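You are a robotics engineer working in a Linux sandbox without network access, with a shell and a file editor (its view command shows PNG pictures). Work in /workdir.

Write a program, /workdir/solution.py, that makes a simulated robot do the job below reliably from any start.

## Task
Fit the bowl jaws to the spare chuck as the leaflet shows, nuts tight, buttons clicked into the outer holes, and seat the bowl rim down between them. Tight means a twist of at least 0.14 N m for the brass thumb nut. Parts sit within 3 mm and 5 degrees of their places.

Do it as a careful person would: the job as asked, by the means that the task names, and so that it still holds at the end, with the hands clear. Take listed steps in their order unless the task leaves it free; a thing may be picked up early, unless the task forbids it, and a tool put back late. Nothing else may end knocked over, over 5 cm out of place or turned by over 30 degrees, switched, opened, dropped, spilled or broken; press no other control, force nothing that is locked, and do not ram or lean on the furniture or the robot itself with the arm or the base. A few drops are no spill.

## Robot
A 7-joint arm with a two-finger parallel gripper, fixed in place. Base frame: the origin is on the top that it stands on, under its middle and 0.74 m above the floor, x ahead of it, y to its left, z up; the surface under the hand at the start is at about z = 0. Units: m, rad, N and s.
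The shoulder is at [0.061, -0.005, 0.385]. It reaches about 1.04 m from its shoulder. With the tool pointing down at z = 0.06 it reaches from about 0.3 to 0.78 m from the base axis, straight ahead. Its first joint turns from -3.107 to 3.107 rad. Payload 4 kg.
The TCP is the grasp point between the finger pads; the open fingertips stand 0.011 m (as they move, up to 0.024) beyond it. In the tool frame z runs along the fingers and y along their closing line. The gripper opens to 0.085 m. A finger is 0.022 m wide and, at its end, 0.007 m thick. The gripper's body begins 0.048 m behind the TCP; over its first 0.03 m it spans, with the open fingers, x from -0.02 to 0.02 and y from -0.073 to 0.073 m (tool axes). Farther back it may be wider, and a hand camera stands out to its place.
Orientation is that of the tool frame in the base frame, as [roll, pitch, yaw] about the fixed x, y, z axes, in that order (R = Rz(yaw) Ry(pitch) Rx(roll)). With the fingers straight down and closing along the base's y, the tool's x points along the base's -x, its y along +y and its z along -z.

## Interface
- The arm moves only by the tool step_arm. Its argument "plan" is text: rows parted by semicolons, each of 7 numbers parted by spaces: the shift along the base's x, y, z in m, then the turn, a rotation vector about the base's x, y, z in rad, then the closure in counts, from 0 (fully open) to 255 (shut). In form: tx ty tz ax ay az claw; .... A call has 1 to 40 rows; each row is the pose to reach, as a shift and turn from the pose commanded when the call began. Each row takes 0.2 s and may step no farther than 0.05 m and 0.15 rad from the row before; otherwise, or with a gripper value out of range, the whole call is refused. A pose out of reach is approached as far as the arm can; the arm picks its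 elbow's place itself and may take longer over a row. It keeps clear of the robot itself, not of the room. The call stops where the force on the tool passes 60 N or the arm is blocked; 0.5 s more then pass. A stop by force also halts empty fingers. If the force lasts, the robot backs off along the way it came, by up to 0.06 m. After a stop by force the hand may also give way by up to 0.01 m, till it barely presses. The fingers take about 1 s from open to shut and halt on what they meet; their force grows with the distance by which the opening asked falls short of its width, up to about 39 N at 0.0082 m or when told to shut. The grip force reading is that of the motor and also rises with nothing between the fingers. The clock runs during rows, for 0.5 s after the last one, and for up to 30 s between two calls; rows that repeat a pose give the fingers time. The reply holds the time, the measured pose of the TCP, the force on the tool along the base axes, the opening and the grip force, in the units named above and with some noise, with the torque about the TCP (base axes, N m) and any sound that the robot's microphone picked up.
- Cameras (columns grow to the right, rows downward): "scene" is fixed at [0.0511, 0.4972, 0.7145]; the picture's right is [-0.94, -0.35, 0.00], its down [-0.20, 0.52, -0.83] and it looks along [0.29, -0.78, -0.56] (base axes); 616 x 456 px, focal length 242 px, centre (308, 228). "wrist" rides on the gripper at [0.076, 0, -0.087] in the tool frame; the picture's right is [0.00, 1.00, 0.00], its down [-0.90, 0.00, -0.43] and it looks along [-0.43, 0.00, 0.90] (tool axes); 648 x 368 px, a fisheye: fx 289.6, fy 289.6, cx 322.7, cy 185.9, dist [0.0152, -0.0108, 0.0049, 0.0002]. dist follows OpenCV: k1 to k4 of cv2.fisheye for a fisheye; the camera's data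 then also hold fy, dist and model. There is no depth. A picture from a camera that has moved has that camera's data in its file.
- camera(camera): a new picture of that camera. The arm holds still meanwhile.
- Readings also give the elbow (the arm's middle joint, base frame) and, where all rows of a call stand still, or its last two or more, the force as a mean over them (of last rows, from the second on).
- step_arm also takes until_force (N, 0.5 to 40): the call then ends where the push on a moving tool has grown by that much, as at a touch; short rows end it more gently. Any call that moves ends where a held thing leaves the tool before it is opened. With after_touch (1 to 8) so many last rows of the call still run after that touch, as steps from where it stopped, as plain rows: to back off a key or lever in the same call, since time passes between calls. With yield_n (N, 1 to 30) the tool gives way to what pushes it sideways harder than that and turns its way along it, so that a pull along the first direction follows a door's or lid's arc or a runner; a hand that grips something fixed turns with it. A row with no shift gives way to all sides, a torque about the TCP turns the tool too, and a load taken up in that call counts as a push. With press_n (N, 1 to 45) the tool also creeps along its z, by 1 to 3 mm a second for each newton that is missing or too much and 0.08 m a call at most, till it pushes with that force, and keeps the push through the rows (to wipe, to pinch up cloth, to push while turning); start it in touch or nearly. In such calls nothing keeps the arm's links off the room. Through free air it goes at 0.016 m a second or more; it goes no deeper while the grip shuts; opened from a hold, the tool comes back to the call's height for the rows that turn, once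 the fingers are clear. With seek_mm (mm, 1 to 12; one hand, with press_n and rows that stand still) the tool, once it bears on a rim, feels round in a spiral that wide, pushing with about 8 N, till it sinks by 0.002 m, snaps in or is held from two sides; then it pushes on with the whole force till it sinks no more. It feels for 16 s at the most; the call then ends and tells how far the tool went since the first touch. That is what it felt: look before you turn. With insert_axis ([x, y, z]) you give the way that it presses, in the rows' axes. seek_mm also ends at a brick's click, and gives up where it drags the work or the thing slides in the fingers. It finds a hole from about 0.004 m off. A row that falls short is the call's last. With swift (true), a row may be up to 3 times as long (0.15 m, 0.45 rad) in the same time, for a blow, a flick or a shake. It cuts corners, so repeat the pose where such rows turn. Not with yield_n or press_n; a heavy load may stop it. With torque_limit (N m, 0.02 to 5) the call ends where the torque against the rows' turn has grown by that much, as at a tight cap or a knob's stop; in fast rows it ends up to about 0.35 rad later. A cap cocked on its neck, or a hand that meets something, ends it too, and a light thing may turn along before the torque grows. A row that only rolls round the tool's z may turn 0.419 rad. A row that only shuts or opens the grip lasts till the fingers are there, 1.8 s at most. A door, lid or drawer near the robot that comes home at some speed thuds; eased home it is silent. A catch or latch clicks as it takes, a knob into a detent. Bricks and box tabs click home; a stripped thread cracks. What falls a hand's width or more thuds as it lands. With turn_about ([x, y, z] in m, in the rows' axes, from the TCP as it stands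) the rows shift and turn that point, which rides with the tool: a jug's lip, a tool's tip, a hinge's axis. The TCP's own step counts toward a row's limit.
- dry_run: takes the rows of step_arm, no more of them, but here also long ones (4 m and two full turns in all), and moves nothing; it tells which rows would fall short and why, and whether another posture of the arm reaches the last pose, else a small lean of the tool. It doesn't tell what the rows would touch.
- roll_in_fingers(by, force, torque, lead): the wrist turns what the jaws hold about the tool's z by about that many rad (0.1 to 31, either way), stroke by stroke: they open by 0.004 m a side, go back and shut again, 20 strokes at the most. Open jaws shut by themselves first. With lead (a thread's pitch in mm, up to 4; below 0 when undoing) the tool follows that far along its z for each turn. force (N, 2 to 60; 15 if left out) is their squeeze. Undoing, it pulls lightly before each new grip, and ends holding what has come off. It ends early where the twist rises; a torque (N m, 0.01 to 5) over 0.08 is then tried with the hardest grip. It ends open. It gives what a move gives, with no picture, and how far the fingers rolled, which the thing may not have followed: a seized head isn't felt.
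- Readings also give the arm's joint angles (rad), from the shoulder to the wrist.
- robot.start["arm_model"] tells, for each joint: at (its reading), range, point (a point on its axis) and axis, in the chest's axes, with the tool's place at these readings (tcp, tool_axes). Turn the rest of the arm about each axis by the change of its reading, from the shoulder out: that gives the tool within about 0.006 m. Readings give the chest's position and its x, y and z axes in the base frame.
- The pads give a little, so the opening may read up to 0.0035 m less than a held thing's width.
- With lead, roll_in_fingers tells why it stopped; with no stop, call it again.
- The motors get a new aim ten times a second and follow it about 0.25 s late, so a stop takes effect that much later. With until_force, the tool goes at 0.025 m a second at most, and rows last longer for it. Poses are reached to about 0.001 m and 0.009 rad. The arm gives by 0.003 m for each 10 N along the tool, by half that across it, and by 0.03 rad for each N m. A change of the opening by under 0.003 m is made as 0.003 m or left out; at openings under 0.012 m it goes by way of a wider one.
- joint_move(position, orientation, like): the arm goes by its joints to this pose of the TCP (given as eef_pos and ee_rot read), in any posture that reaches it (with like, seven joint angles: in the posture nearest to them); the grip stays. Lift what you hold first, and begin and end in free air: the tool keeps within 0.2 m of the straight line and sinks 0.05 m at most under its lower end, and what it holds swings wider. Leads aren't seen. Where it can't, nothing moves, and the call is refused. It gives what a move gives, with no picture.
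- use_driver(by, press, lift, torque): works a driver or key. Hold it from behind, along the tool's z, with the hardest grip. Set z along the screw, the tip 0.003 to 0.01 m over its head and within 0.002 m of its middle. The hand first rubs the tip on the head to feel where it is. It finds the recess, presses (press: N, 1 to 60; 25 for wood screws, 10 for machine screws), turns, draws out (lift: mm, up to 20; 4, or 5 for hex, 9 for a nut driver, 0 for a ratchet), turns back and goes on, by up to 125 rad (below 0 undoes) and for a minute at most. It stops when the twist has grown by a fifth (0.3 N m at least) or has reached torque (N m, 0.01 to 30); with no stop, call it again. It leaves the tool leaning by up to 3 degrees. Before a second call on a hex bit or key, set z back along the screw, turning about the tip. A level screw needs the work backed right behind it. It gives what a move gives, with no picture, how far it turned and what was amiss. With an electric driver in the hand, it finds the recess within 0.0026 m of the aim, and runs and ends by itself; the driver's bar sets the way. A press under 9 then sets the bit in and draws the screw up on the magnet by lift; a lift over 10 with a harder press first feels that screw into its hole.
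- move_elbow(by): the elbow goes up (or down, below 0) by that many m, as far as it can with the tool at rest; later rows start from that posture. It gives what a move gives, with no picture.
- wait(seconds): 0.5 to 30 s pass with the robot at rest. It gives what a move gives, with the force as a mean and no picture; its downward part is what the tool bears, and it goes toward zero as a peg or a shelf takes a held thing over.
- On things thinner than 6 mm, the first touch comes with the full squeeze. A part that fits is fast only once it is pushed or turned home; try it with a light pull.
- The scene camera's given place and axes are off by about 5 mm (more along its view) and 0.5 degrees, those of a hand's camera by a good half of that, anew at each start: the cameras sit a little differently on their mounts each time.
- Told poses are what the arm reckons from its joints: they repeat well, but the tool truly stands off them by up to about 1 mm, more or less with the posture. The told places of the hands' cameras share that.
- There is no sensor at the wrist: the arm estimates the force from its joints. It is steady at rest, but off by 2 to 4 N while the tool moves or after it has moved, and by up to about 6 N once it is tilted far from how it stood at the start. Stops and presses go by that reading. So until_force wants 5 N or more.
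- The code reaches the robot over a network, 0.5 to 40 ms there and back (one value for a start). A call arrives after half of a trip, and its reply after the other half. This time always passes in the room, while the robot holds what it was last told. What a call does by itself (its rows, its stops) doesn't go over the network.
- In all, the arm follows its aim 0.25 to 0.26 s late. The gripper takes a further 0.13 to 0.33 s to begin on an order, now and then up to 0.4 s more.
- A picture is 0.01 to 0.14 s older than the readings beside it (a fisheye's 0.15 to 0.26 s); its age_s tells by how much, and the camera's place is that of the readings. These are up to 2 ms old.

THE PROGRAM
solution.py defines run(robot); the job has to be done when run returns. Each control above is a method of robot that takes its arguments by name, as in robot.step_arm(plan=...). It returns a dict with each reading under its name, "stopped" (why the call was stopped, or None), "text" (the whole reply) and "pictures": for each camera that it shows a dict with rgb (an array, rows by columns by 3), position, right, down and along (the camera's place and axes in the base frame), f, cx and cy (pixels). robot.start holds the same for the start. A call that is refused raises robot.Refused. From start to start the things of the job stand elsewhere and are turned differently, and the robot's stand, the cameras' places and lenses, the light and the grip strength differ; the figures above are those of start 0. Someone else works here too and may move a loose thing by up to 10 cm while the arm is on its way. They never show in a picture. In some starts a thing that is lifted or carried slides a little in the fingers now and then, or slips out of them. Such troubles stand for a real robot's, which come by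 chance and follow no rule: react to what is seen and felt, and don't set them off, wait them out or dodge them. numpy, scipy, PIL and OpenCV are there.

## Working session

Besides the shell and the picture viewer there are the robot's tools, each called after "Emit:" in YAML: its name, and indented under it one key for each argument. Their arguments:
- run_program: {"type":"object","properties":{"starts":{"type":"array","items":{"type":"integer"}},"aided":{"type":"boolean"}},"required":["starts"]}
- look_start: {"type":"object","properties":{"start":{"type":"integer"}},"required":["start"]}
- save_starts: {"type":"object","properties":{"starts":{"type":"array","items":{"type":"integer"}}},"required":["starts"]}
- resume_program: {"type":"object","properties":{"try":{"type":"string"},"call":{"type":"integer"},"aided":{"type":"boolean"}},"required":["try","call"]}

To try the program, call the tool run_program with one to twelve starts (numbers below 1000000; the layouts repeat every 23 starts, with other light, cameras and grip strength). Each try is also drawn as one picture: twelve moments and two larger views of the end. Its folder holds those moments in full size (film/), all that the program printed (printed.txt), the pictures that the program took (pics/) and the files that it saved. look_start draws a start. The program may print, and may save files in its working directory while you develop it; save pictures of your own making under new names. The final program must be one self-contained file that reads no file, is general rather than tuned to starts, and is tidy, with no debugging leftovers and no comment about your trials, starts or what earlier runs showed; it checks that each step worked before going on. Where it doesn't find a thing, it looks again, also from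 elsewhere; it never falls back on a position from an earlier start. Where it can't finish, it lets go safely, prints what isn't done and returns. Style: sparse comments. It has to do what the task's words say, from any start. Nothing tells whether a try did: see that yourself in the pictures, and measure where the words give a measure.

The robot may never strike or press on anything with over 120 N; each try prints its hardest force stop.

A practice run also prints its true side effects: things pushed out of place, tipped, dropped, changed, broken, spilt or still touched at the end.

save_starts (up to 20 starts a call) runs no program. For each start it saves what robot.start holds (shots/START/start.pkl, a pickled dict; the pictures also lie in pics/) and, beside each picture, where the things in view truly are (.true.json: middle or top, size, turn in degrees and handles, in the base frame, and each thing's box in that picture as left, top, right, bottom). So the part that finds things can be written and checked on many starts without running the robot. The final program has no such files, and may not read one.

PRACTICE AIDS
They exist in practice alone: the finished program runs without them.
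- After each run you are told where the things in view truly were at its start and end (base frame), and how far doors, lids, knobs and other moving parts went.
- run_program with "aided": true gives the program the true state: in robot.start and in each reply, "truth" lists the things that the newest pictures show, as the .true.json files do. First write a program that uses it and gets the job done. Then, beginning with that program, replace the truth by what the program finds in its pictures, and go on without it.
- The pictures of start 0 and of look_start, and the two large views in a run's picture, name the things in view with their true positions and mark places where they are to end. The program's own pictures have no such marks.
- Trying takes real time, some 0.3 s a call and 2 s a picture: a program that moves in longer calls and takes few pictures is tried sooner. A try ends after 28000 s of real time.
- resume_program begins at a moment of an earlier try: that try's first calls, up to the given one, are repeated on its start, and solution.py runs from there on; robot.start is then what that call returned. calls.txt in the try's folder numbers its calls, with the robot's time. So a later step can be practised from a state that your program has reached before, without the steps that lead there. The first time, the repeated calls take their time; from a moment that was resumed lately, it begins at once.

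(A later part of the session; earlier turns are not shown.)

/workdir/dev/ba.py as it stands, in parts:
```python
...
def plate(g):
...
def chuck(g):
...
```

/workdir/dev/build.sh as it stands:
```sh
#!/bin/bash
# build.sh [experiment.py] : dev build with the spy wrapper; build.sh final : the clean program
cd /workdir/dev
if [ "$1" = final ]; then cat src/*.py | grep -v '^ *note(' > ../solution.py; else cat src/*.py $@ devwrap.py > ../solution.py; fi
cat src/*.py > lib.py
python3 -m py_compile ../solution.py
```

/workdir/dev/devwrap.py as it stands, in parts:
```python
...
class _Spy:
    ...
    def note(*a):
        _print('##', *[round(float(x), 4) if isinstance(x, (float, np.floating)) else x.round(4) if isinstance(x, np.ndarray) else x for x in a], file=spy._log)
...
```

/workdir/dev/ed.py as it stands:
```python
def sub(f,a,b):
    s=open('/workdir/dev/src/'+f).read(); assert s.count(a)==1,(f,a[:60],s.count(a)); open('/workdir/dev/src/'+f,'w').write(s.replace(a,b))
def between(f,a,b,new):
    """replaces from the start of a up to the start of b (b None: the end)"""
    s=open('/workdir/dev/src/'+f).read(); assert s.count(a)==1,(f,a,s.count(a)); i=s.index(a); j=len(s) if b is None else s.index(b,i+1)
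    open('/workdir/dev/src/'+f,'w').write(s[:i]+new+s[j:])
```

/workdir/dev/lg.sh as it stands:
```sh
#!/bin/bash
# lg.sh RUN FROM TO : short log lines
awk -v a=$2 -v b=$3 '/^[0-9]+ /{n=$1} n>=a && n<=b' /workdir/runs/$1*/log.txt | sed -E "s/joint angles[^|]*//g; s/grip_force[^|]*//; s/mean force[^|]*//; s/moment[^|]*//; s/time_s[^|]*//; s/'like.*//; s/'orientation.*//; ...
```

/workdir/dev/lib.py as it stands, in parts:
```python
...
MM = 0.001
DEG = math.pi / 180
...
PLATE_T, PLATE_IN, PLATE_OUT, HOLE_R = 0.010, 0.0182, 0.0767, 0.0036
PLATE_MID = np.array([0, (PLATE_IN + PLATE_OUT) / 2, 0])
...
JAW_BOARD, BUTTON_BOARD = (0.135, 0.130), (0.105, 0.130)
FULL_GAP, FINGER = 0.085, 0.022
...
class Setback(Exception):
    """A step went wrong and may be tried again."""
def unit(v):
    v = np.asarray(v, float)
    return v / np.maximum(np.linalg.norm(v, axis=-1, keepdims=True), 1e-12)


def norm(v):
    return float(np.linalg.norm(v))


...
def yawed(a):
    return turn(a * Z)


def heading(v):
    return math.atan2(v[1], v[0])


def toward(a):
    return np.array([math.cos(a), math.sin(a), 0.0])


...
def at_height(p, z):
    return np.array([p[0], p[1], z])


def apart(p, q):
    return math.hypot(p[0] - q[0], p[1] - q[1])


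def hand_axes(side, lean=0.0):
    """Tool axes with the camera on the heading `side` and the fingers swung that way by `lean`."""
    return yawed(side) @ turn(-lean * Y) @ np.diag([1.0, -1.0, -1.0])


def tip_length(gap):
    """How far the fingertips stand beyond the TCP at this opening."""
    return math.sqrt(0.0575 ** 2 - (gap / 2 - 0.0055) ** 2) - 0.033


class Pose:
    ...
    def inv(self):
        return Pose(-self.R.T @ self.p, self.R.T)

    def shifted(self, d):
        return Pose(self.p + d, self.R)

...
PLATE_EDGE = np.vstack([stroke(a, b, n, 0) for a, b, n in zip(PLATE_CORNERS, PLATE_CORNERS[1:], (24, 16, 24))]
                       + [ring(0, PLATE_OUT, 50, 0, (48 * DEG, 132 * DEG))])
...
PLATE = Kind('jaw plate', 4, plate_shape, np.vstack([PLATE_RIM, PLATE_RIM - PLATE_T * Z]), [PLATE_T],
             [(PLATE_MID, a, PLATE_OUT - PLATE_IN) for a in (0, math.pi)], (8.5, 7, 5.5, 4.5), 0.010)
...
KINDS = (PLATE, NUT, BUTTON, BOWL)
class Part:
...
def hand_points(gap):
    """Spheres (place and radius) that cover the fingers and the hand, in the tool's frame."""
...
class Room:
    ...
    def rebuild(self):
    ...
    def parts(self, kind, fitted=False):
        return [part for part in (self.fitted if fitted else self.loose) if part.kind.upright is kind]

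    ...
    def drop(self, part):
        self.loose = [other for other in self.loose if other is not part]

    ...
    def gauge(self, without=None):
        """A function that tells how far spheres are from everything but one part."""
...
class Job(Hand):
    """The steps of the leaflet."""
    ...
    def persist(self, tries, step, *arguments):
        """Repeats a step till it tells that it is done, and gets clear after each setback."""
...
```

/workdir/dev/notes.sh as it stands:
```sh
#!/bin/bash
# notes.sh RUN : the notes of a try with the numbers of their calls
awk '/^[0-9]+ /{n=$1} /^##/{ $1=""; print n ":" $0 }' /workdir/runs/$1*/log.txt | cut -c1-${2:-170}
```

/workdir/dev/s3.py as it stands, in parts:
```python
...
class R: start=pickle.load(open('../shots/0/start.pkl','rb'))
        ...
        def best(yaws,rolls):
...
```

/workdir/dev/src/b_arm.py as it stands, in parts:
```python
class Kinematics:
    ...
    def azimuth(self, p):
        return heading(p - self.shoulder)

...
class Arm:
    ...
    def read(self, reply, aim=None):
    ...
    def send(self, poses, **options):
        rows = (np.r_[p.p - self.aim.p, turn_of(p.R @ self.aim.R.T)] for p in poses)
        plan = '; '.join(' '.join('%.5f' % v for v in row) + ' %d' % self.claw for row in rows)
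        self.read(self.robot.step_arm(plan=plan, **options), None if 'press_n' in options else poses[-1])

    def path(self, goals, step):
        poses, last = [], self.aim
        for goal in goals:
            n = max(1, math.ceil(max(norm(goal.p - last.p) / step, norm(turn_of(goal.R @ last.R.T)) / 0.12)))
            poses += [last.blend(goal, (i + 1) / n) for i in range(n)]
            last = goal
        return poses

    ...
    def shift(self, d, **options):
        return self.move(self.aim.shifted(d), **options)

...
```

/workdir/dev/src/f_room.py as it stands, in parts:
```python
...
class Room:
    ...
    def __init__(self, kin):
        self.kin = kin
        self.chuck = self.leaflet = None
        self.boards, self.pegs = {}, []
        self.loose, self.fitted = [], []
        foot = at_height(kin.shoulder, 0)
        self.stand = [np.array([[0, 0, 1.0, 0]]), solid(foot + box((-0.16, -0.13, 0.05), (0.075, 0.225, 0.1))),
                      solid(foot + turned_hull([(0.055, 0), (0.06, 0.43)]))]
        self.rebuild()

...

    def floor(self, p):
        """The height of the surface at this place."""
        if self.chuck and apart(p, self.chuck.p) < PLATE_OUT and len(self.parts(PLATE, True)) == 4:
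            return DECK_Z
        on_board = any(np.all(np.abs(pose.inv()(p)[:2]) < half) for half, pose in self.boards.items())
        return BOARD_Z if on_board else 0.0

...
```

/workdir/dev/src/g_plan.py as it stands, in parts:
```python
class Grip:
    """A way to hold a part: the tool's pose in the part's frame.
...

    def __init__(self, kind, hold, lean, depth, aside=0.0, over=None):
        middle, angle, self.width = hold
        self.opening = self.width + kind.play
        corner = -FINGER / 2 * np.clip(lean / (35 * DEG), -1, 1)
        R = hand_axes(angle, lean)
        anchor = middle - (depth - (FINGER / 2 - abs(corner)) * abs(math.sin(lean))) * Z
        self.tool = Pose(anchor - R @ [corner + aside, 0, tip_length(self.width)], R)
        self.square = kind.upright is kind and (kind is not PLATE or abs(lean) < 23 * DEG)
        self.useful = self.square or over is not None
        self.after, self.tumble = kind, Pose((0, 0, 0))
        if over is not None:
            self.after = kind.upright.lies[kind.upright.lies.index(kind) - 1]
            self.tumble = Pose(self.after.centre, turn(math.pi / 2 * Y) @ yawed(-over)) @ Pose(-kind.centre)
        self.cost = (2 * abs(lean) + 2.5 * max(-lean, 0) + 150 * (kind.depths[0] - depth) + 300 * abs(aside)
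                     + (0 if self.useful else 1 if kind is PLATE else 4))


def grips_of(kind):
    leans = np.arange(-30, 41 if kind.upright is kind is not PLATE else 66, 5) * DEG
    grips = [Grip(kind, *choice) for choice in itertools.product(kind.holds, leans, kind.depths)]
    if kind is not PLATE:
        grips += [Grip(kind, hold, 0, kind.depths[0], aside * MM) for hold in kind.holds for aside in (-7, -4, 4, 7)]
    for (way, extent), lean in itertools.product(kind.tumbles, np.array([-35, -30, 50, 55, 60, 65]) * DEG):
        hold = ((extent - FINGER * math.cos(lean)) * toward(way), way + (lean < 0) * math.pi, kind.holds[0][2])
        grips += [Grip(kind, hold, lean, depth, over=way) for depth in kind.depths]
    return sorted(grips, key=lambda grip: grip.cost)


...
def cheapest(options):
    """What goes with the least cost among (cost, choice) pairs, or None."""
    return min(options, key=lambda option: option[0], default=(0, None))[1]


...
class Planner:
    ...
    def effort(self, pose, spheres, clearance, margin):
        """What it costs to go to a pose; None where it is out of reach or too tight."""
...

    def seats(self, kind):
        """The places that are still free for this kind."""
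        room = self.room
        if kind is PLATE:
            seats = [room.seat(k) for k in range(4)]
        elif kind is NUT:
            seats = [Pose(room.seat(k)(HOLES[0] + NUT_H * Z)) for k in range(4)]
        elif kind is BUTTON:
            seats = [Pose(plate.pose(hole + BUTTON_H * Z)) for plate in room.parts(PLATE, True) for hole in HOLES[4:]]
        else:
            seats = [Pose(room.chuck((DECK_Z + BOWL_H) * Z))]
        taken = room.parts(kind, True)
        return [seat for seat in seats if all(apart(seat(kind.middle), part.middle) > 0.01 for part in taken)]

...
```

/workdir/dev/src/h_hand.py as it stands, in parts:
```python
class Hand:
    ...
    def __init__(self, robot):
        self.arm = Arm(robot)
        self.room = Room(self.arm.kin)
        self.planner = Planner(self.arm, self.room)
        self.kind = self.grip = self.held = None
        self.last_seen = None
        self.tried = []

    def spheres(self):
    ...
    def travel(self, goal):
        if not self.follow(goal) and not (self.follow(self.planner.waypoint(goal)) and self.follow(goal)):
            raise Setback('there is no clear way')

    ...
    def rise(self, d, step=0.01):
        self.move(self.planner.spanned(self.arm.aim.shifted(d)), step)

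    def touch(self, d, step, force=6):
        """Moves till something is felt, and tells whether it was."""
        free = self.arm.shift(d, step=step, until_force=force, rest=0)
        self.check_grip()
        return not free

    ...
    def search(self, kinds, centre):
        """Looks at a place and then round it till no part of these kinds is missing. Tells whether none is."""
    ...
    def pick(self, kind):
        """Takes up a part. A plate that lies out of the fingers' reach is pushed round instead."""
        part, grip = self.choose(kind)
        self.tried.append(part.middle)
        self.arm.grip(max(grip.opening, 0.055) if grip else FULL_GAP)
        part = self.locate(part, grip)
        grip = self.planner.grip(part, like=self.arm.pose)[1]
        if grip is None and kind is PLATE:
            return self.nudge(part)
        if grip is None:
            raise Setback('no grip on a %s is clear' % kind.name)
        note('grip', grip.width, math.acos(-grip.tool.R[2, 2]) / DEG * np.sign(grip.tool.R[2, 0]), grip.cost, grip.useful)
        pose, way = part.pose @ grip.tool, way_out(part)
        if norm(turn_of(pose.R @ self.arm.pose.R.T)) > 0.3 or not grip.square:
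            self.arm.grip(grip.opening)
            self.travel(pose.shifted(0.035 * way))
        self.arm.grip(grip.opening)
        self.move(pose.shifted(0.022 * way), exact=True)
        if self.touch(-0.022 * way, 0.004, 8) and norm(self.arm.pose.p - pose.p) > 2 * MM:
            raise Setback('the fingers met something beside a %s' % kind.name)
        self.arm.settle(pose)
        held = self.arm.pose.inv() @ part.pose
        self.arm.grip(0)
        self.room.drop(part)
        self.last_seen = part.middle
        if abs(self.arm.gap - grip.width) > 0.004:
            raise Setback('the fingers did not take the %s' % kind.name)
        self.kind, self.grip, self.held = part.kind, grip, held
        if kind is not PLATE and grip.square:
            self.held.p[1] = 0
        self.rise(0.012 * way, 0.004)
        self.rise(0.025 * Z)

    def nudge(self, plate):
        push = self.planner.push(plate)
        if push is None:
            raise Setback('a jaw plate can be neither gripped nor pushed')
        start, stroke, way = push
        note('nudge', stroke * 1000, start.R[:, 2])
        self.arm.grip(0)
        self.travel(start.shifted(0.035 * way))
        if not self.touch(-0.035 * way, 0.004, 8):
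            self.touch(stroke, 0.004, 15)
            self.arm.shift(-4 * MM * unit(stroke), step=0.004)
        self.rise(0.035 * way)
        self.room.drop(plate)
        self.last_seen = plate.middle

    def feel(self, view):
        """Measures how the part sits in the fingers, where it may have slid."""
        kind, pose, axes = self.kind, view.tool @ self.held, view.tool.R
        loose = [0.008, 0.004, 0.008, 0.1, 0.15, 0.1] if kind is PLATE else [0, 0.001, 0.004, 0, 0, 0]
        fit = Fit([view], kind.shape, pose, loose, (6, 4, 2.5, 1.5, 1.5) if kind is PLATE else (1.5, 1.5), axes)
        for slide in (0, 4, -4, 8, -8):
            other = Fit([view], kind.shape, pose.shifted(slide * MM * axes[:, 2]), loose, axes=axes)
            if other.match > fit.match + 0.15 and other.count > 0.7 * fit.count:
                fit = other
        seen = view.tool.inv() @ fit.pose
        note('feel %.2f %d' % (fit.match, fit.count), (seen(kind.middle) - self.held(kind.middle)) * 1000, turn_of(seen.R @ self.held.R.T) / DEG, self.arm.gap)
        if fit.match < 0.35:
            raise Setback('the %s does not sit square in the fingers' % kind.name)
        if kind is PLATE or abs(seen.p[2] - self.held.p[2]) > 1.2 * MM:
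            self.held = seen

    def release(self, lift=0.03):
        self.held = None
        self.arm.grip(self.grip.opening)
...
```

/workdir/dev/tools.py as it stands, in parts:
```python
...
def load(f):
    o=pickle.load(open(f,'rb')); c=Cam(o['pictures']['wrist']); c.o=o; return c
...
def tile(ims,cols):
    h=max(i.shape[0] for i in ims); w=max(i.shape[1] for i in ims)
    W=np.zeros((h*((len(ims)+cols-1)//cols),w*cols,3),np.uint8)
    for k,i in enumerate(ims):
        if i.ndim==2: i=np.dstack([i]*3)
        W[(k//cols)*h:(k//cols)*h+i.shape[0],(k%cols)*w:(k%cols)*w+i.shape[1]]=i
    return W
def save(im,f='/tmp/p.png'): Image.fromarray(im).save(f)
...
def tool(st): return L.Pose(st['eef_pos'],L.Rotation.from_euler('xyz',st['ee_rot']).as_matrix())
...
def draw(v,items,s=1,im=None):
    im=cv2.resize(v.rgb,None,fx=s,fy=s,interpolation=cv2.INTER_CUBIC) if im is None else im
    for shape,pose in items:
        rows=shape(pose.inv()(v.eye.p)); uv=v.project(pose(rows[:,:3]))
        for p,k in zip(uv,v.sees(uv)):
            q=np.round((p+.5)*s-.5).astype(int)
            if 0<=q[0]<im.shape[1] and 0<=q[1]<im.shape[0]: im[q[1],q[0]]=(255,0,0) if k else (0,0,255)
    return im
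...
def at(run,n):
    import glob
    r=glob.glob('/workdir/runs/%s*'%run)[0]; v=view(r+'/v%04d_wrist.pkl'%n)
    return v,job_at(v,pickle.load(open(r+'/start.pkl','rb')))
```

```bash
cd /workdir/dev; ./notes.sh 027_start139 150 | awk -F: '$1>120 && $1<175'; ./lg.sh 027_start139 126 138 250; echo; ./notes.sh 027_start142 150 | awk -F: '$1<130';  echo; ./notes.sh 027_start142 150 | awk -F: '$1>525 && $1<600'; echo; ./notes.sh 027_start148 150 | awk -F: '$1>612 && $1<660'
```

```text
121: sight 0.67 367 [ 0.1361 -0.1953]
121: confirm 0.95 0.95 201 [0.446 0.182 0. ] 0.1179
130: located jaw plate [ 0.6115 -0.1467 0.0287] 0.247 135.1464
130: grip 0.0585 0.0 0.0 True
134: Trying again: the fingers did not take the jaw plate.
141: search [1]
148: grip 0.0585 0.0 0.0 True
158: feel 0.94 173 [-0.0908 0.1906 -0.0984] [ 0.4449 -0.6618 -0.392 ] 0.0588
158: sight 0.97 286 [0.1813 0.0559]
158: offer [ -0.1273 -0.533 -22.0968]
161: feel 0.93 172 [-0.0865 0.0042 0.0628] [-0.5063 -0.0735 0.0219] 0.0588
161: sight 0.96 265 [-0.0694 -0.0504]
161: offer [-0.0962 0.0321 0.1685]
163: lower 0.0305 [1.2 1.4 0.3]
167: sight 0.82 405 [-0.0498 -0.145 ]
167: confirm 0.86 0.90 202 [-0.1466 0.2681 0. ] 0.3791
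127 camera wrist
128 step_arm {'rows': (6, ' 0.0000 -0.0003 -0.0450 0 0 0 49')} -> p: [0.6116, -0.1464, 0.0688] ee_rot: [3.141, 0.0, -0.784] F: [1.7, 1.0, -0.5] g: 0.0685 
130 camera wrist
## located jaw plate [ 0.6115 -0.1467 0.0287] 0.247 135.1464
## grip 0.0585 0.0 0.0 True
131 step_arm {'rows': (3, ' 0 0 0 0 0 0 49')} -> p: [0.6117, -0.1464, 0.0689] ee_rot: [3.141, 0.0, -0.784] F: [1.6, 1.1, -0.5] g: 0.0685 
132 step_arm {'rows': (3, ' -0.0000 -0.0000 -0.0073 -0.0037 -0.0020 -0.0004 49')} -> p: [0.6111, -0.1464, 0.0617] ee_rot: [3.141, 0.0, -0.784] F: [1.6, 0.9, -0.3] g: 0.0685 
133 step_arm {'until_force': 8, 'rows': (6, ' 0.0000 -0.0000 -0.0220 0 0 0 49')} -> p: [0.6112, -0.1465, 0.0391] ee_rot: [3.141, 0.0, -0.784] F: [0.3, 0.3, -0.8] g: 0.0685 
134 step_arm {'rows': (3, ' 0 0 0 0 0 0 255')} -> p: [0.6125, -0.1465, 0.0418] ee_rot: [3.141, -0.002, -0.784] F: [0.4, -0.2, 2.5] g: 0.0 
## Trying again: the fingers did not take the jaw plate.
136 step_arm {'rows': (3, ' 0 0 0 0 0 0 165')} -> p: [0.6123, -0.1463, 0.0418] ee_rot: [3.141, 0.0, -0.784] F: [0.3, -0.4, -1.3] g: 0.03 
137 step_arm {'rows': (6, ' 0 0 0.0400 0 0 0 165')} -> p: [0.6115, -0.1467, 0.0797] ee_rot: [3.141, 0.0, -0.784] F: [1.0, 1.2, -0.4] g: 0.03 
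138 step_arm {'rows': (3, ' 0 0 0 0 0 0 0')} -> p: [0.6115, -0.1466, 0.0794] ee_rot: [3.141, 0.0, -0.784] F: [1.0, 1.2, -0.4] g: 0.0853 

21: cal 0.9488 [ 0.5192 -0.0686 0. ]
27: found [4, 4, 8, 1] True
34: grip 0.0585 0.0 0.0 True
40: Trying again: the jaw plate slipped out of the fingers.
47: search [4]
54: grip 0.0585 0.0 0.0 True
59: Trying again: the jaw plate slipped out of the fingers.
66: search [4]
73: grip 0.0585 0.0 0.0 True
79: Trying again: the jaw plate slipped out of the fingers.
86: search [4]
93: grip 0.0585 5.0 0.1745 True
102: feel 0.98 176 [0.1757 0.1963 0.0418] [ 0.3091 -0.4351 -0.0741] 0.0588
102: sight 0.95 181 [ 0.0532 -0.0278]
102: offer [ 0.0539 0.1255 -21.8797]
105: feel 0.96 176 [ 0.0053 0.0037 -0.026 ] [-0.0448 0.0154 -0.0303] 0.0588
105: sight 0.95 172 [0.1033 0.2233]
105: offer [ 0.0569 0.3431 -0.0057]
107: lower 0.407 [-0.5 3.1 1.4]
111: sight 0.72 289 [-0.2086 0.0492]
111: confirm 0.92 0.94 206 [-0.1334 -0.4987 0. ] 0.2452
120: Trying again: a jaw plate is not where it was.

532: located thumb nut 0 [ 0.6103 -0.163 0.032 ]
532: grip 0.0208 10.0 0.3491 True
542: feel 0.44 70 [ 0. -0.6912 -2.7383] [ 0. -0. 0.] 0.0221
542: sight 0.99 398 [-0.0512 -0.29 ]
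542: offer [ 0.4817 -0.3941 -24.3927]
545: feel 0.37 70 [ 0. -0.0176 0.0652] [ 0. 0. -0.] 0.0221
545: sight 0.99 396 [0.2946 0.0466]
545: offer [0.4764 0.5525 0.2073]
549: lower 14.5906 [-2.5 1.9 0.4]
550: seek 8.4936 [-6.6 -8. -6.1] [ 0.1124 -0.2294 0.0776]
550: Trying again: the thumb nut does not go onto its seat.
555: feel 0.46 71 [ 0. -0.0869 -0.2608] [ 0. 0. -0.] 0.0221
555: sight 1.00 404 [-0.1631 0.1583]
555: offer [ -0.3867 0.0108 -21.7927]
558: feel 0.49 71 [0. 0.1799 0.2744] [ 0. 0. -0.] 0.0221
558: sight 0.99 396 [0.0039 0.0868]
558: offer [ 0.2172 -0.5024 -0.0927]
560: lower 14.6941 [-2.8 2. 1.4]
561: seek 14.09 [ 2.6 5.8 -0.6] [-0.1704 0.2857 0.5997]
561: Trying again: the thumb nut does not go onto its seat.
563: park [0.409 0.0226 0.032 ] [ 0.176 -0.0194 -0.9842]
567: parked [ 0.2752 -0.077 2.2927] [-1. 2.3 0.7]
576: located thumb nut 1 [0.4134 0.026 0.0388]
576: grip 0.0208 -30.0 2.3562 True
586: park [0.407 0.0508 0.032 ] [-0.8117 -0.2998 -0.5012]
593: parked [0.1447 0.4341 1.2169] [-1.3 0.6 -1. ]

614: located button 0 [0.315 0.2378 0.034 ]
614: grip 0.016 0.0 0.0 True
624: feel 0.95 43 [ 0. -0.2832 -0.0373] [-0. 0. 0.] 0.0159
624: sight 1.00 179 [-0.3739 -0.2592]
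624: offer [ -0.3318 -0.8507 -21.6003]
627: feel 0.95 43 [ 0. -0.3004 -0.1009] [-0. 0. 0.] 0.0159
627: sight 0.90 143 [ 0.2476 -0.2169]
627: offer [ 0.2158 -0.2676 0.0997]
629: lower 9.2005 [ 2. 0.9 -0.7]
630: seek 7.398 [ 1.6 0.8 -1.8] [-1.1502 -0.8775 -1.439 ]
630: Trying again: the button does not go onto its seat.
635: feel 0.42 43 [ 0. -0.281 0.1798] [ 0. -0. 0.] 0.0159
635: sight 1.00 177 [-0.2174 -0.045 ]
635: offer [ -0.2016 -0.0127 -21.6003]
638: feel 0.44 43 [ 0. -0.2692 0.1769] [ 0. -0. 0.] 0.0159
638: sight 0.90 143 [ 0.0671 -0.1734]
638: offer [ 0.0655 -0.186 -0.5003]
640: lower 8.6004 [1.5 0.7 0.1]
641: seek 6.3006 [ 0.4 -1.3 -2.3] [ 1.015 -0.0219 0.5181]
654: pushed -0.1994 3 [-2.1 0.5 23.4]
659: sight 0.98 170 [0.0597 0.3735]
659: inspect button 0.96 72 [-0.0197 -0.452 -0.3604] 1.5157
```

```bash
cd /workdir/dev; cat > t17.py <<'E'
from tools import *
ims=[]
for n in (127,130,141,145):
    v,j=at('027_start139',n)
    ims.append(draw(v,[(L.plate_shape,p.pose) for p in j.room.parts(L.PLATE)]))
save(tile(ims,2))
E
python3 t17.py; for r in ../runs/027_*; do ./notes.sh $(basename $r) ; done | grep feel | awk '{k=($4>150)?"plate":($4>100)?"bowl":($4>55)?"nut":"button"; print k, int($3*10)/10}' | sort | uniq -c
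```

```text
      4 bowl 0.5
      2 bowl 0.6
      2 button 0.4
     10 button 0.7
     50 button 0.8
    112 button 0.9
      4 button 1
      1 nut 0.3
      5 nut 0.4
      3 nut 0.5
     12 nut 0.6
     29 nut 0.7
     50 nut 0.8
      8 nut 0.9
      3 plate 0.8
     83 plate 0.9
      8 plate 1
```

View /tmp/p.png

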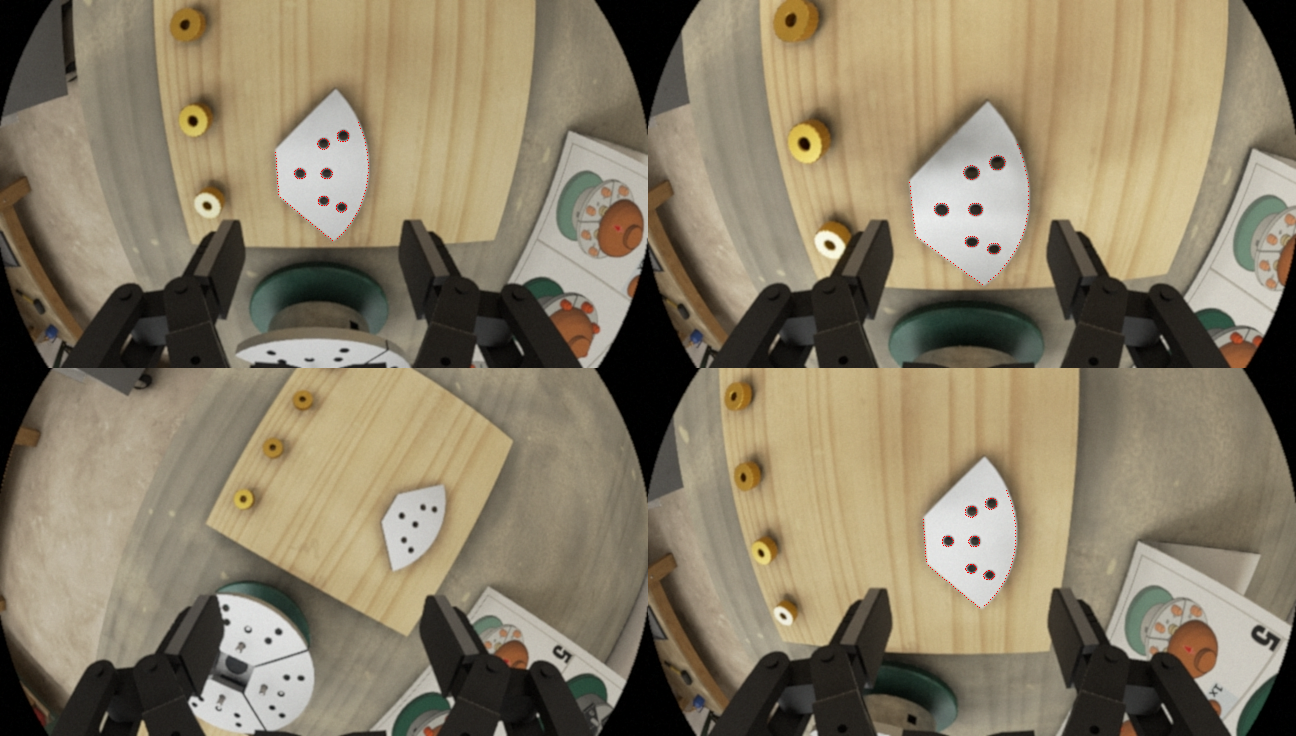

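```bash
cd /workdir/dev; cp -r src src_027; cat ed.py; cat > e1.py <<'E'
from ed import *
between('f_room',"    pad = np.array([(0, 0), (3.5, 0)","    points += [[x, s * (h + y), t - z, 0.008]",
"""    pad = [(x, y, z) for x in (-11, -5.5, 0, 5.5, 11) for y in (0, 7) for z in (0, 6, 13, 23, 36)]
    pad += [(x, 3.5, 0) for x in (-11, 0, 11)]
    back = [(x, y, z) for x in (-6.5, 0, 6.5) for y, z in ((11.7, 5.4), (13.5, 10), (14, 16), (14, 24), (14, 36))]
    link = np.array([(8, 44), (24, 44), (28, 60)]) * MM
    points = [[x, s * (h + y), t - z, 0] for s in (-1, 1) for x, y, z in np.array(pad + back) * MM]
""")
E
python3 e1.py; sed -n 1,25p src/f_room.py
```

```text
def sub(f,a,b):
    s=open('/workdir/dev/src/'+f).read(); assert s.count(a)==1,(f,a[:60],s.count(a)); open('/workdir/dev/src/'+f,'w').write(s.replace(a,b))
def between(f,a,b,new):
    """replaces from the start of a up to the start of b (b None: the end)"""
    s=open('/workdir/dev/src/'+f).read(); assert s.count(a)==1,(f,a,s.count(a)); i=s.index(a); j=len(s) if b is None else s.index(b,i+1)
    open('/workdir/dev/src/'+f,'w').write(s[:i]+new+s[j:])


def box(low, high):
    return np.array(list(itertools.product(*zip(low, high))), float)


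@functools.lru_cache(maxsize=64)
def hand_points(gap):
    """Spheres (place and radius) that cover the fingers and the hand, in the tool's frame."""
    h, t = gap / 2, tip_length(gap)
    pad = np.array([(0, 0), (3.5, 0), (7, 0), (0, 6), (8.5, 6), (0, 13), (11, 13), (0, 23), (14, 23), (0, 36),
                    (14, 36)]) * MM
    link = np.array([(8, 44), (24, 44), (28, 60)]) * MM
    points = [[x * MM, s * (h + y), t - z, 0] for s in (-1, 1) for x in (-11, -5.5, 0, 5.5, 11) for y, z in pad]
    points += [[x, s * (h + y), t - z, 0.008] for s in (-1, 1) for x in (-0.013, 0.013) for y, z in link]
    points += [[0, s * y, -0.075, 0.024] for s in (-1, 1) for y in (0.02, 0.05)]
    points += [[0, 0, z, 0.046] for z in (-0.115, -0.16, -0.21, -0.26)] + [[-0.04, 0, -0.1, 0.024]]
    points += [[0.082, 0, -0.098, 0.024]] + [[0.057, y, -0.148, 0.026] for y in (-0.03, 0, 0.03)]
    return np.array(points)


class Room:
    """What stands on the bench, as convex solids."""

    def __init__(self, kin):Traceback (most recent call last):
  File "/workdir/dev/e1.py", line 2, in <module>
    between('f_room',"    pad = np.array([(0, 0), (3.5, 0)","    points += [[x, s * (h + y), t - z, 0.008]",
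    ~~~~~~~^^^^^^^^^^^^^^^^^^^^^^^^^^^^^^^^^^^^^^^^^^^^^^^^^^^^^^^^^^^^^^^^^^^^^^^^^^^^^^^^^^^^^^^^^^^^^^^^^
    """    pad = [(x, y, z) for x in (-11, -5.5, 0, 5.5, 11) for y in (0, 7) for z in (0, 6, 13, 23, 36)]
    ^^^^^^^^^^^^^^^^^^^^^^^^^^^^^^^^^^^^^^^^^^^^^^^^^^^^^^^^^^^^^^^^^^^^^^^^^^^^^^^^^^^^^^^^^^^^^^^^^^^^^
    ...<3 lines>...
        points = [[x, s * (h + y), t - z, 0] for s in (-1, 1) for x, y, z in np.array(pad + back) * MM]
        ^^^^^^^^^^^^^^^^^^^^^^^^^^^^^^^^^^^^^^^^^^^^^^^^^^^^^^^^^^^^^^^^^^^^^^^^^^^^^^^^^^^^^^^^^^^^^^^
    """)
    ^^^^
  File "/workdir/dev/ed.py", line 5, in between
    s=open('/workdir/dev/src/'+f).read(); assert s.count(a)==1,(f,a,s.count(a)); i=s.index(a); j=len(s) if b is None else s.index(b,i+1)
      ~~~~^^^^^^^^^^^^^^^^^^^^^^^
FileNotFoundError: [Errno 2] No such file or directory: '/workdir/dev/src/f_room'
```

```bash
cd /workdir/dev; cat > e1.py <<'E'
from ed import *
sub('f_room.py',"""    link = np.array([(8, 44), (24, 44), (28, 60)]) * MM
""","""    ledge = np.array([(11.7, 5.4), (13.5, 10), (14, 16)]) * MM
    link = np.array([(8, 44), (24, 44), (28, 60)]) * MM
""")
sub('f_room.py',"""    points += [[x, s * (h + y), t - z, 0.008]""","""    points += [[x * MM, s * (h + y), t - z, 0] for s in (-1, 1) for x in (-6.5, 0, 6.5) for y, z in ledge]
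    points += [[x, s * (h + y), t - z, 0.008]""")
sub('f_room.py',"        self.loose, self.fitted = [], []\n","        self.loose, self.fitted, self.bumps = [], [], []\n")
sub('f_room.py',"""    def floor(self, p):""","""    def bumped(self, pose):
        \"\"\"How often the fingers have met something unforeseen on their way to a grip like this.\"\"\"
        return sum(apart(pose.p, b.p) < 0.012 and abs(pose.R[:, 1] @ b.R[:, 1]) > 0.93 for b in self.bumps)

    def floor(self, p):""")
sub('g_plan.py',"def __init__(self, kind, hold, lean, depth, aside=0.0, over=None):","def __init__(self, kind, hold, lean, depth, aside=0.0, across=0.0, over=None):")
sub('g_plan.py',"[corner + aside, 0, tip_length(self.width)]","[corner + aside, across, tip_length(self.width)]")
sub('g_plan.py',"""+ 300 * abs(aside)
                     + (0 if""","""+ 300 * abs(aside)
                     + 200 * abs(across) + (0 if""")
sub('g_plan.py',"""    if kind is not PLATE:
        grips += [Grip(kind, hold, 0, kind.depths[0], aside * MM) for hold in kind.holds for aside in (-7, -4, 4, 7)]
""","""    if kind is not PLATE:
        grips += [Grip(kind, hold, 0, kind.depths[0], aside * MM) for hold in kind.holds for aside in (-7, -4, 4, 7)]
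    else:
        grips += [Grip(kind, *choice, across=across * MM) for across in (-2.5, 2.5)
                  for choice in itertools.product(kind.holds, leans[2:11:2], kind.depths[:3])]
""")
E
python3 e1.py; grep -n "def grip" -A22 src/g_plan.py | sed -n 14,60p
```

```text
38-
39-GRIPS = {lie: grips_of(lie) for kind in KINDS for lie in kind.lies}
40-# Where a plate can be pushed round: the place on its rim, the way of the push and the sense of the turn.
41-PUSHES = [(np.array([s * x, y, 0]), unit([s * dx, dy, 0]), s * sense) for s in (-1, 1)
42-          for x, y, dx, dy, sense in ((0.044, 0.046, -1, 1, 1), (0.044, 0.063, -0.57, -0.82, -1))]
43-
44-
45-def cheapest(options):
46-    """What goes with the least cost among (cost, choice) pairs, or None."""
47-    return min(options, key=lambda option: option[0], default=(0, None))[1]
--
76:    def grip(self, part, margin=0.6 * MM, like=None):
77-        """The cost of the best grip for a loose part, and that grip. `like` is a tool pose to keep near."""
78-        clearance, best = self.room.gauge(part), (math.inf, None)
79-        for grip in GRIPS[part.kind]:
80-            if grip.cost > best[0]:
81-                break
82-            pose = part.pose @ grip.tool
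83-            cost = grip.cost + (2 * norm(turn_of(pose.R @ like.R.T)) if like and grip.square else 0)
84-            if cost > best[0] or not self.kin.in_span(pose):
85-                continue
86-            wide = hand_points(grip.opening)
87-            effort = self.effort(pose, np.vstack([wide, hand_points(grip.width)]), clearance, margin)
88-            if effort is None or cost + effort > best[0]:
89-                continue
90-            if part.kind is PLATE and grip.square and self.seating(PLATE, grip, grip.tool.inv(), part) is None:
91-                effort += 1.0
92-            if cost + effort < best[0] and self.approachable(pose, way_out(part), wide, clearance, margin):
93-                best = (cost + effort, grip)
94-        return best
95-
96-    def push(self, plate):
97-        """A push with shut fingers that turns a plate's length along the arm's reach: start, stroke and way out."""
98-        out, normal, options = toward(self.kin.azimuth(plate.middle)), plate.pose.R[:, 2], []
```

```bash
cd /workdir/dev; cat > e2.py <<'E'
from ed import *
sub('g_plan.py',"def grip(self, part, margin=0.6 * MM, like=None):","def grip(self, part, margin=0.6 * MM, like=None, without=None):")
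sub('g_plan.py',"clearance, best = self.room.gauge(part), (math.inf, None)","clearance, best = self.room.gauge(without or part), (math.inf, None)")
sub('g_plan.py',"""if like and grip.square else 0)
            if cost > best[0] or""","""if like and grip.square else 0)
            cost += BUMP * self.room.bumped(pose)
            if cost > best[0] or""")
sub('g_plan.py',"""# Where a plate can be pushed round""","""BUMP = 10
# Where a plate can be pushed round""")
sub('g_plan.py','''    def seats(self, kind):''','''    def drag(self, plate):
        """A stroke with shut fingers on a plate's top that takes it to where it can be gripped: start and stroke."""
        clearance, spheres, options = self.room.gauge(plate), hand_points(0.0), []
        rim = np.c_[PLATE_EDGE[:, :3] - PLATE_T / 2 * Z, np.zeros(len(PLATE_EDGE))]
        need, top = min(clearance(plate.pose, rim), MM) - 0.5 * MM, plate.pose(PLATE_MID + 4 * MM * Y)
        for length, angle in itertools.product((0.02, 0.035, 0.055), range(0, 360, 30)):
            stroke = length * toward(angle * DEG)
            levels = {self.room.floor(top + stroke + 0.015 * d) for d in (X, -X, Y, -Y)}
            if len(levels) > 1 or min(clearance(plate.pose.shifted(s * stroke / 8), rim) for s in range(1, 9)) < need:
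                continue
            flat = Pose(at_height(plate.middle + stroke, levels.pop() + PLATE_T), yawed(heading(plate.pose.R[:, 0])))
            there = Part(PLATE, flat @ Pose(-PLATE_MID))
            cost, grip = self.grip(there, 3 * MM, without=plate)
            if grip and grip.useful and clearance(there.pose, rim) > 0 and there.middle[2] < plate.middle[2] + 0.015:
                options.append((cost + 20 * length + 5 * apart(there.middle, self.room.chuck.p), stroke))
        stroke, options = cheapest(options), []
        for side, lean in itertools.product(range(0, 360, 45), (0, 15, 30) if stroke is not None else ()):
            R = hand_axes(self.kin.azimuth(top) + side * DEG, lean * DEG)
            start = Pose(top - R @ [-FINGER / 2 * (lean > 0), 0, tip_length(0)], R)
            costs = [self.effort(start.shifted(d), spheres, clearance, 0) for d in (0.035 * Z, 0 * Z, stroke)]
            if None not in costs:
                options.append((costs[1] + lean * DEG, (start, stroke)))
        return cheapest(options)

    def seats(self, kind):''')
between('h_hand.py',"    def nudge(self, plate):","    def feel(self, view):",'''    def nudge(self, plate):
        """Drags a plate that is hemmed in, pushes one that is out of reach, and tries the other way if it stays."""
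        ways = [(self.drag, self.planner.drag(plate)), (self.push, self.planner.push(plate))]
        if self.planner.grip(plate, -math.inf)[1] is None:
            ways.reverse()
        ways = [(act, plan) for act, plan in ways if plan]
        if not ways:
            return False
        act, plan = ways[sum(apart(p, plate.middle) < 4 * MM for p in self.nudged) % len(ways)]
        self.nudged.append(plate.middle)
        self.arm.grip(0)
        act(*plan)
        self.room.drop(plate)
        self.room.bumps, self.last_seen = [], plate.middle
        return True

    def push(self, start, stroke, way):
        note('push', stroke * 1000, start.R[:, 2])
        self.travel(start.shifted(0.035 * way))
        if not self.touch(-0.035 * way, 0.004, 8):
            self.touch(stroke, 0.004, 15)
            self.arm.shift(-4 * MM * unit(stroke), step=0.004)
        self.rise(0.035 * way)

    def drag(self, start, stroke):
        arm = self.arm
        note('drag', stroke * 1000, start.R[:, 2])
        self.travel(start.shifted(0.03 * Z))
        if self.touch(-0.036 * Z, 0.003):
            arm.send([arm.aim] * 4 + arm.path([arm.aim.shifted(stroke)], 0.003), press_n=12, insert_axis=[0, 0, -1])
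        self.rise(0.035 * Z)

''')
between('h_hand.py',"        grip = self.planner.grip(part, like=self.arm.pose)[1]","        if grip is None:\n            raise Setback('no grip",'''        cost, grip = self.planner.grip(part, like=self.arm.pose)
        if kind is PLATE and cost > 2 * BUMP and self.nudge(part):
            return
''')
sub('h_hand.py','"""Takes up a part. A plate that lies out of the fingers\' reach is pushed round instead."""','"""Takes up a part. A plate that the fingers cannot get at is nudged instead."""')
sub('h_hand.py',"""        if self.touch(-0.022 * way, 0.004, 8) and norm(self.arm.pose.p - pose.p) > 2 * MM:
            raise""","""        self.touch(-0.022 * way, 0.004, 8)
        if norm(self.arm.pose.p - pose.p) > (2 if self.arm.stopped else 3) * MM:
            self.room.bumps.append(pose)
            raise""")
sub('h_hand.py',"""        if kind is not PLATE and grip.square:
            self.held.p[1] = 0
""","""        if grip.square:
            held.p[1] -= held(kind.middle)[1]
""")
sub('h_hand.py',"        self.tried = []\n","        self.tried, self.nudged = [], []\n")
E
python3 e2.py; ./build.sh; grep -n "tried" src/*.py
cat > t18.py <<'E'
from tools import *
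import time
for n in (103,144,203,220,237,542):
    v,j=at('027_start149',n)
    for p in j.room.parts(L.PLATE):
        t=time.time()
        c,g=j.planner.grip(p); d=j.planner.drag(p)
        print(n,p.middle,c,g and g.tool.inv()(L.PLATE_MID)*1000, 'free',j.planner.grip(p,-np.inf)[0], d and (d[0].p,d[0].R[:,2],d[1]*1000),'%.1fs'%(time.time()-t))
E
python3 t18.py
python3 - <<'E'
import re,glob,numpy as np
# the miss at the end of each descent onto a part
miss=[]
for f in glob.glob('/workdir/runs/027*/log.txt'):
    L=open(f).read().split('\n')
    for i,l in enumerate(L):
        if "'until_force': 8" in l and '0.0220' in l and 'stopped' not in L[i+1]:
            a=[float(x) for x in re.search(r'eef_pos: \[([^\]]*)',L[i-1]).group(1).split(',')]; b=[float(x) for x in re.search(r'eef_pos: \[([^\]]*)',L[i+1]).group(1).split(',')]
            miss.append(np.linalg.norm(np.array(b)-a+[0,0,.022])*1000)
print(len(miss),np.sort(miss)[-12:].round(1))
E
```

```text
src/a_geom.py:38:    """A step went wrong and may be tried again."""
src/h_hand.py:12:        self.tried, self.nudged = [], []
src/h_hand.py:137:            options.append((cost + 3 * sum(apart(p, part.middle) < 0.01 for p in self.tried), (part, grip)))
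src/h_hand.py:143:        self.tried.append(part.middle)
src/i_job.py:253:            self.tried, self.last_seen = [], None
103 [ 0.596  -0.4071  0.01  ] 0.6624111803953501 [ 0.     -2.5    10.8659] free 0.4109845032264872 (array([ 0.5986, -0.4039,  0.0342]), array([ 0.,  0., -1.]), array([-17.3205,  10.    ,   0.    ])) 0.7s
103 [ 0.7517 -0.2853  0.028 ] 0.29842314978379353 [-0.9022  0.     11.7169] free 0.29842314978379353 (array([ 0.7529, -0.2898,  0.0543]), array([ 0.2388, -0.0998, -0.9659]), array([-30.3109,  17.5   ,   0.    ])) 0.5s
144 [ 0.5961 -0.407   0.01  ] 0.6685604572897406 [ 0.     -2.5    10.8659] free 0.41713079023506827 (array([ 0.5986, -0.4039,  0.0342]), array([ 0.,  0., -1.]), array([-17.3205,  10.    ,   0.    ])) 0.7s
203 [ 0.6086 -0.3942  0.01  ] inf None free 1.1401050775873665 (array([ 0.6112, -0.3911,  0.0342]), array([ 0.,  0., -1.]), array([-35.,   0.,   0.])) 0.8s
220 [ 0.6025 -0.3904  0.01  ] inf None free 1.1763599751160088 (array([ 0.6044, -0.3869,  0.0342]), array([ 0.,  0., -1.]), array([-35.,   0.,   0.])) 0.7s
237 [ 0.6101 -0.3948  0.01  ] inf None free 1.192436196443092 (array([ 0.6128, -0.3918,  0.0342]), array([ 0.,  0., -1.]), array([-35.,   0.,   0.])) 0.8s
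542 [ 0.6117 -0.3929  0.01  ] inf None free 1.1891840572898584 (array([ 0.6145, -0.3901,  0.0342]), array([ 0.,  0., -1.]), array([-30.3109, -17.5   ,   0.    ])) 0.8s
200 [0.9 0.9 0.9 1.  1.  1.  1.  1.  1.  1.1 1.3 5.2]
```

```bash
cd /workdir/dev; cat > mkres.py <<'E'
import sys,glob,pickle,base64
r=glob.glob('/workdir/runs/%s*'%sys.argv[1])[0]
o=pickle.load(open(r+'/v%04d_wrist.pkl'%int(sys.argv[2]),'rb')); st=pickle.load(open(r+'/start.pkl','rb'))
blob=base64.b64encode(pickle.dumps((o['world'],o['mount'],{k:st[k] for k in ('arm_model','chest position','chest axes')}))).decode()
print('''

import base64, pickle
_W, _M, _S = pickle.loads(base64.b64decode(%r))
_kin = Kinematics.__init__
Kinematics.__init__ = lambda self, start: _kin(self, _S)


def _restore(j):
    P = lambda p: None if p is None else Pose(*p)
    K = {k.name + "'" * i: l for k in KINDS for i, l in enumerate(k.lies)}
    w, r = _W, j.room
    j.arm.mount = Pose(*_M)
    r.chuck, r.leaflet, r.pegs = P(w['chuck']), P(w['leaflet']), w['pegs']
    r.boards = {k: P(b) for k, b in w['boards'].items()}
    r.loose = [Part(K[n], P(p)) for n, p in w['loose']]
    r.fitted = [Part(K[n], P(p)) for n, p in w['fitted']]
    r.rebuild()
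'''%blob)
E
python3 mkres.py 027_start149 200 > ex14.py; cat >> ex14.py <<'E'

def _do(self):
    _restore(self)
    self.persist(6, self.advance, PLATE, JAW_BOARD, self.fit_plate)


Job.do = _do
E
./build.sh ex14.py; sed -n 193,198p ../runs/027_start149/calls.txt | cut -c1-150
```

```text
193 280.1 s step_arm
194 282.5 s joint_move
195 283.6 s wait
196 283.6 s camera
197 284.9 s step_arm
198 286.1 s joint_move
```

Emit:
resume_program:
  try: "027_start149"
  call: 195

```text
start 149: the program ran to its end; ended at 352 s after 45 calls; force stops 0; side effects: none; picture: runs/028_start149/film.png
truly, at the start (base frame, m): spare chuck middle [0.51, -0.047, 0.051], turned 149.0 degrees; jaw plate middle [0.751, -0.285, 0.023], turned 135.0 degrees; jaw plate middle [0.655, -0.189, 0.023], turned 135.0 degrees; jaw plate middle [0.596, -0.407, 0.005], turned -39.0 degrees; jaw plate middle [0.584, -0.26, 0.023], turned 135.0 degrees; turned bowl middle [0.304, 0.054, 0.046], turned 136.0 degrees; brass thumb nut middle [0.824, -0.244, 0.025], turned 135.0 degrees; rubber button middle [0.469, 0.117, 0.022], turned 136.0 degrees; rubber button middle [0.433, 0.152, 0.022], turned 136.0 degrees; brass thumb nut middle [0.781, -0.202, 0.025], turned 135.0 degrees; rubber button middle [0.397, 0.187, 0.022], turned 136.0 degrees; rubber button middle [0.361, 0.222, 0.022], turned 136.0 degrees; brass thumb nut middle [0.739, -0.159, 0.025], turned 135.0 degrees; rubber button middle [0.434, 0.081, 0.022], turned 136.0 degrees; rubber button middle [0.398, 0.116, 0.022], turned 136.0 degrees; brass thumb nut middle [0.696, -0.117, 0.025], turned 135.0 degrees
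truly, at the end (base frame, m): spare chuck middle [0.51, -0.047, 0.051], turned 149.0 degrees; jaw plate middle [0.469, -0.022, 0.085], turned 58.0 degrees; jaw plate middle [0.551, -0.071, 0.085], turned -122.0 degrees; jaw plate middle [0.535, -0.006, 0.085], turned -32.0 degrees; jaw plate middle [0.486, -0.087, 0.085], turned 148.0 degrees; turned bowl middle [0.304, 0.054, 0.046], turned 136.0 degrees; brass thumb nut middle [0.825, -0.243, 0.025], turned 135.0 degrees; rubber button middle [0.469, 0.117, 0.022], turned 136.0 degrees; rubber button middle [0.433, 0.152, 0.022], turned 136.0 degrees; brass thumb nut middle [0.782, -0.201, 0.025], turned 135.0 degrees; rubber button middle [0.397, 0.187, 0.022], turned 136.0 degrees; rubber button middle [0.361, 0.222, 0.022], turned 136.0 degrees; brass thumb nut middle [0.739, -0.158, 0.025], turned 135.0 degrees; rubber button middle [0.434, 0.081, 0.022], turned 136.0 degrees; rubber button middle [0.398, 0.116, 0.022], turned 136.0 degrees; brass thumb nut middle [0.697, -0.116, 0.025], turned 135.0 degrees
[42] The jaws are fitted and the bowl is seated.
```

```bash
cd /workdir/dev; ./lg.sh 028_start149 1 30 250
```

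```text
1 step_arm {'rows': (3, ' 0 0 0 0 0 0 0')} -> p: [0.5614, -0.3783, 0.2128] ee_rot: [-3.138, -0.317, -0.649] F: [1.4, 0.5, -1.1] g: 0.0848 
2 joint_move {'position': [0.5727, -0.3655, 0.1348], -> p: [0.5731, -0.3651, 0.1353] ee_rot: [-3.138, -0.323, -0.625] F: [-0.1, 0.8, 1.9] g: 0.0848 
4 camera wrist
5 joint_move {'position': [0.5723, -0.3659, 0.0808], -> p: [0.5729, -0.3667, 0.0806] ee_rot: [-3.138, -0.323, -0.627] F: [0.2, 1.5, 0.4] g: 0.0848 
7 camera wrist
8 step_arm {'rows': (3, ' 0 0 0 0 0 0 255')} -> p: [0.5727, -0.3665, 0.0807] ee_rot: [-3.138, -0.323, -0.627] F: [0.7, 1.3, 0.8] g: 0.0 
## drag [-35. 0. 0.] [ 0. 0. -1.]
9 joint_move {'position': [0.6114, -0.3913, 0.0642], -> p: [0.6121, -0.3913, 0.0643] ee_rot: [3.141, -0.002, -0.62] F: [0.3, 1.5, -0.4] g: 0.0 
10 step_arm {'until_force': 6, 'rows': (12, ' 0 0 -0.0360 0 0 0 255')} -> p: [0.6114, -0.3911, 0.0349] ee_rot: [3.141, -0.002, -0.62] F: [-0.1, 2.0, 2.3] g: 0.0 stopped in row 12: the force on the tool changed by as much as was asked
11 step_arm {'press_n': 12, 'insert_axis': [0, 0, -1], 'rows': (16, ' -0.0350 0 0 0 0 0 255')} -> p: [0.5829, -0.3941, 0.035] ee_rot: [-3.14, -0.018, -0.618] F: [5.4, 0.9, 11.2] g: 0.0 
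12 step_arm {'rows': (6, ' 0 0 0.0350 0 0 0 255')} -> p: [0.576, -0.3917, 0.0598] ee_rot: [3.142, -0.002, -0.619] F: [0.8, 0.9, -0.1] g: 0.0 
13 step_arm {'rows': (3, ' 0 0 0 0 0 0 0')} -> p: [0.576, -0.3917, 0.0598] ee_rot: [3.142, -0.002, -0.619] F: [0.8, 0.9, -0.1] g: 0.0848 
14 joint_move {'position': [0.5736, -0.3664, 0.2128], -> p: [0.5733, -0.3662, 0.2132] ee_rot: [-3.142, -0.321, -0.621] F: [0.2, 0.6, -0.5] g: 0.0848 
16 camera wrist
## search [1]
17 step_arm {'rows': (3, ' 0 0 0 0 0 0 49')} -> p: [0.5735, -0.3665, 0.2127] ee_rot: [-3.142, -0.32, -0.621] F: [0.3, 2.3, -0.7] g: 0.0688 
18 joint_move {'position': [0.5742, -0.3945, 0.0958], -> p: [0.5741, -0.3945, 0.0953] ee_rot: [-3.141, 0.002, -0.691] F: [0.5, 1.8, 1.7] g: 0.0688 
20 camera wrist
21 step_arm {'rows': (6, ' 0.0002 0.0004 -0.0450 0 0 0 49')} -> p: [0.5743, -0.3939, 0.0509] ee_rot: [-3.141, 0.0, -0.691] F: [0.3, 1.3, -0.7] g: 0.0688 
23 camera wrist
## grip 0.0585 0.0 0.0 True
24 step_arm {'rows': (3, ' 0 0 0 0 0 0 49')} -> p: [0.5744, -0.3939, 0.0511] ee_rot: [-3.141, 0.0, -0.691] F: [0.3, 1.3, -0.8] g: 0.0688 
25 step_arm {'rows': (3, ' 0.0000 -0.0000 -0.0080 0 0 0.0009 49')} -> p: [0.575, -0.3942, 0.0431] ee_rot: [-3.141, 0.0, -0.691] F: [-1.1, 2.5, 1.5] g: 0.0688 
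26 step_arm {'until_force': 8, 'rows': (6, ' 0 0 -0.0220 0 0 0 49')} -> p: [0.5742, -0.3938, 0.0206] ee_rot: [-3.141, 0.0, -0.691] F: [1.0, 1.9, 1.5] g: 0.0688 
27 step_arm {'rows': (3, ' 0 0 0 0 0 0 255')} -> p: [0.5742, -0.3937, 0.0208] ee_rot: [-3.141, 0.0, -0.69] F: [0.5, 2.0, 1.4] g: 0.0588 
28 step_arm {'rows': (6, ' 0 0 0.0120 0 0 0 255')} -> p: [0.5752, -0.394, 0.0328] ee_rot: [-3.141, 0.0, -0.691] F: [0.0, 2.1, -2.9] g: 0.0588 
29 step_arm {'rows': (5, ' 0 0 0.0250 0 0 0 255')} -> p: [0.5746, -0.3939, 0.0575] ee_rot: [-3.141, 0.0, -0.691] F: [0.5, 1.7, -3.1] g: 0.0588 
30 joint_move {'position': [0.5746, -0.3939, 0.13], -> p: [0.5743, -0.3938, 0.1303] ee_rot: [-3.141, 0.0, -0.691] F: [-0.1, 1.9, -2.6] g: 0.0588 
```

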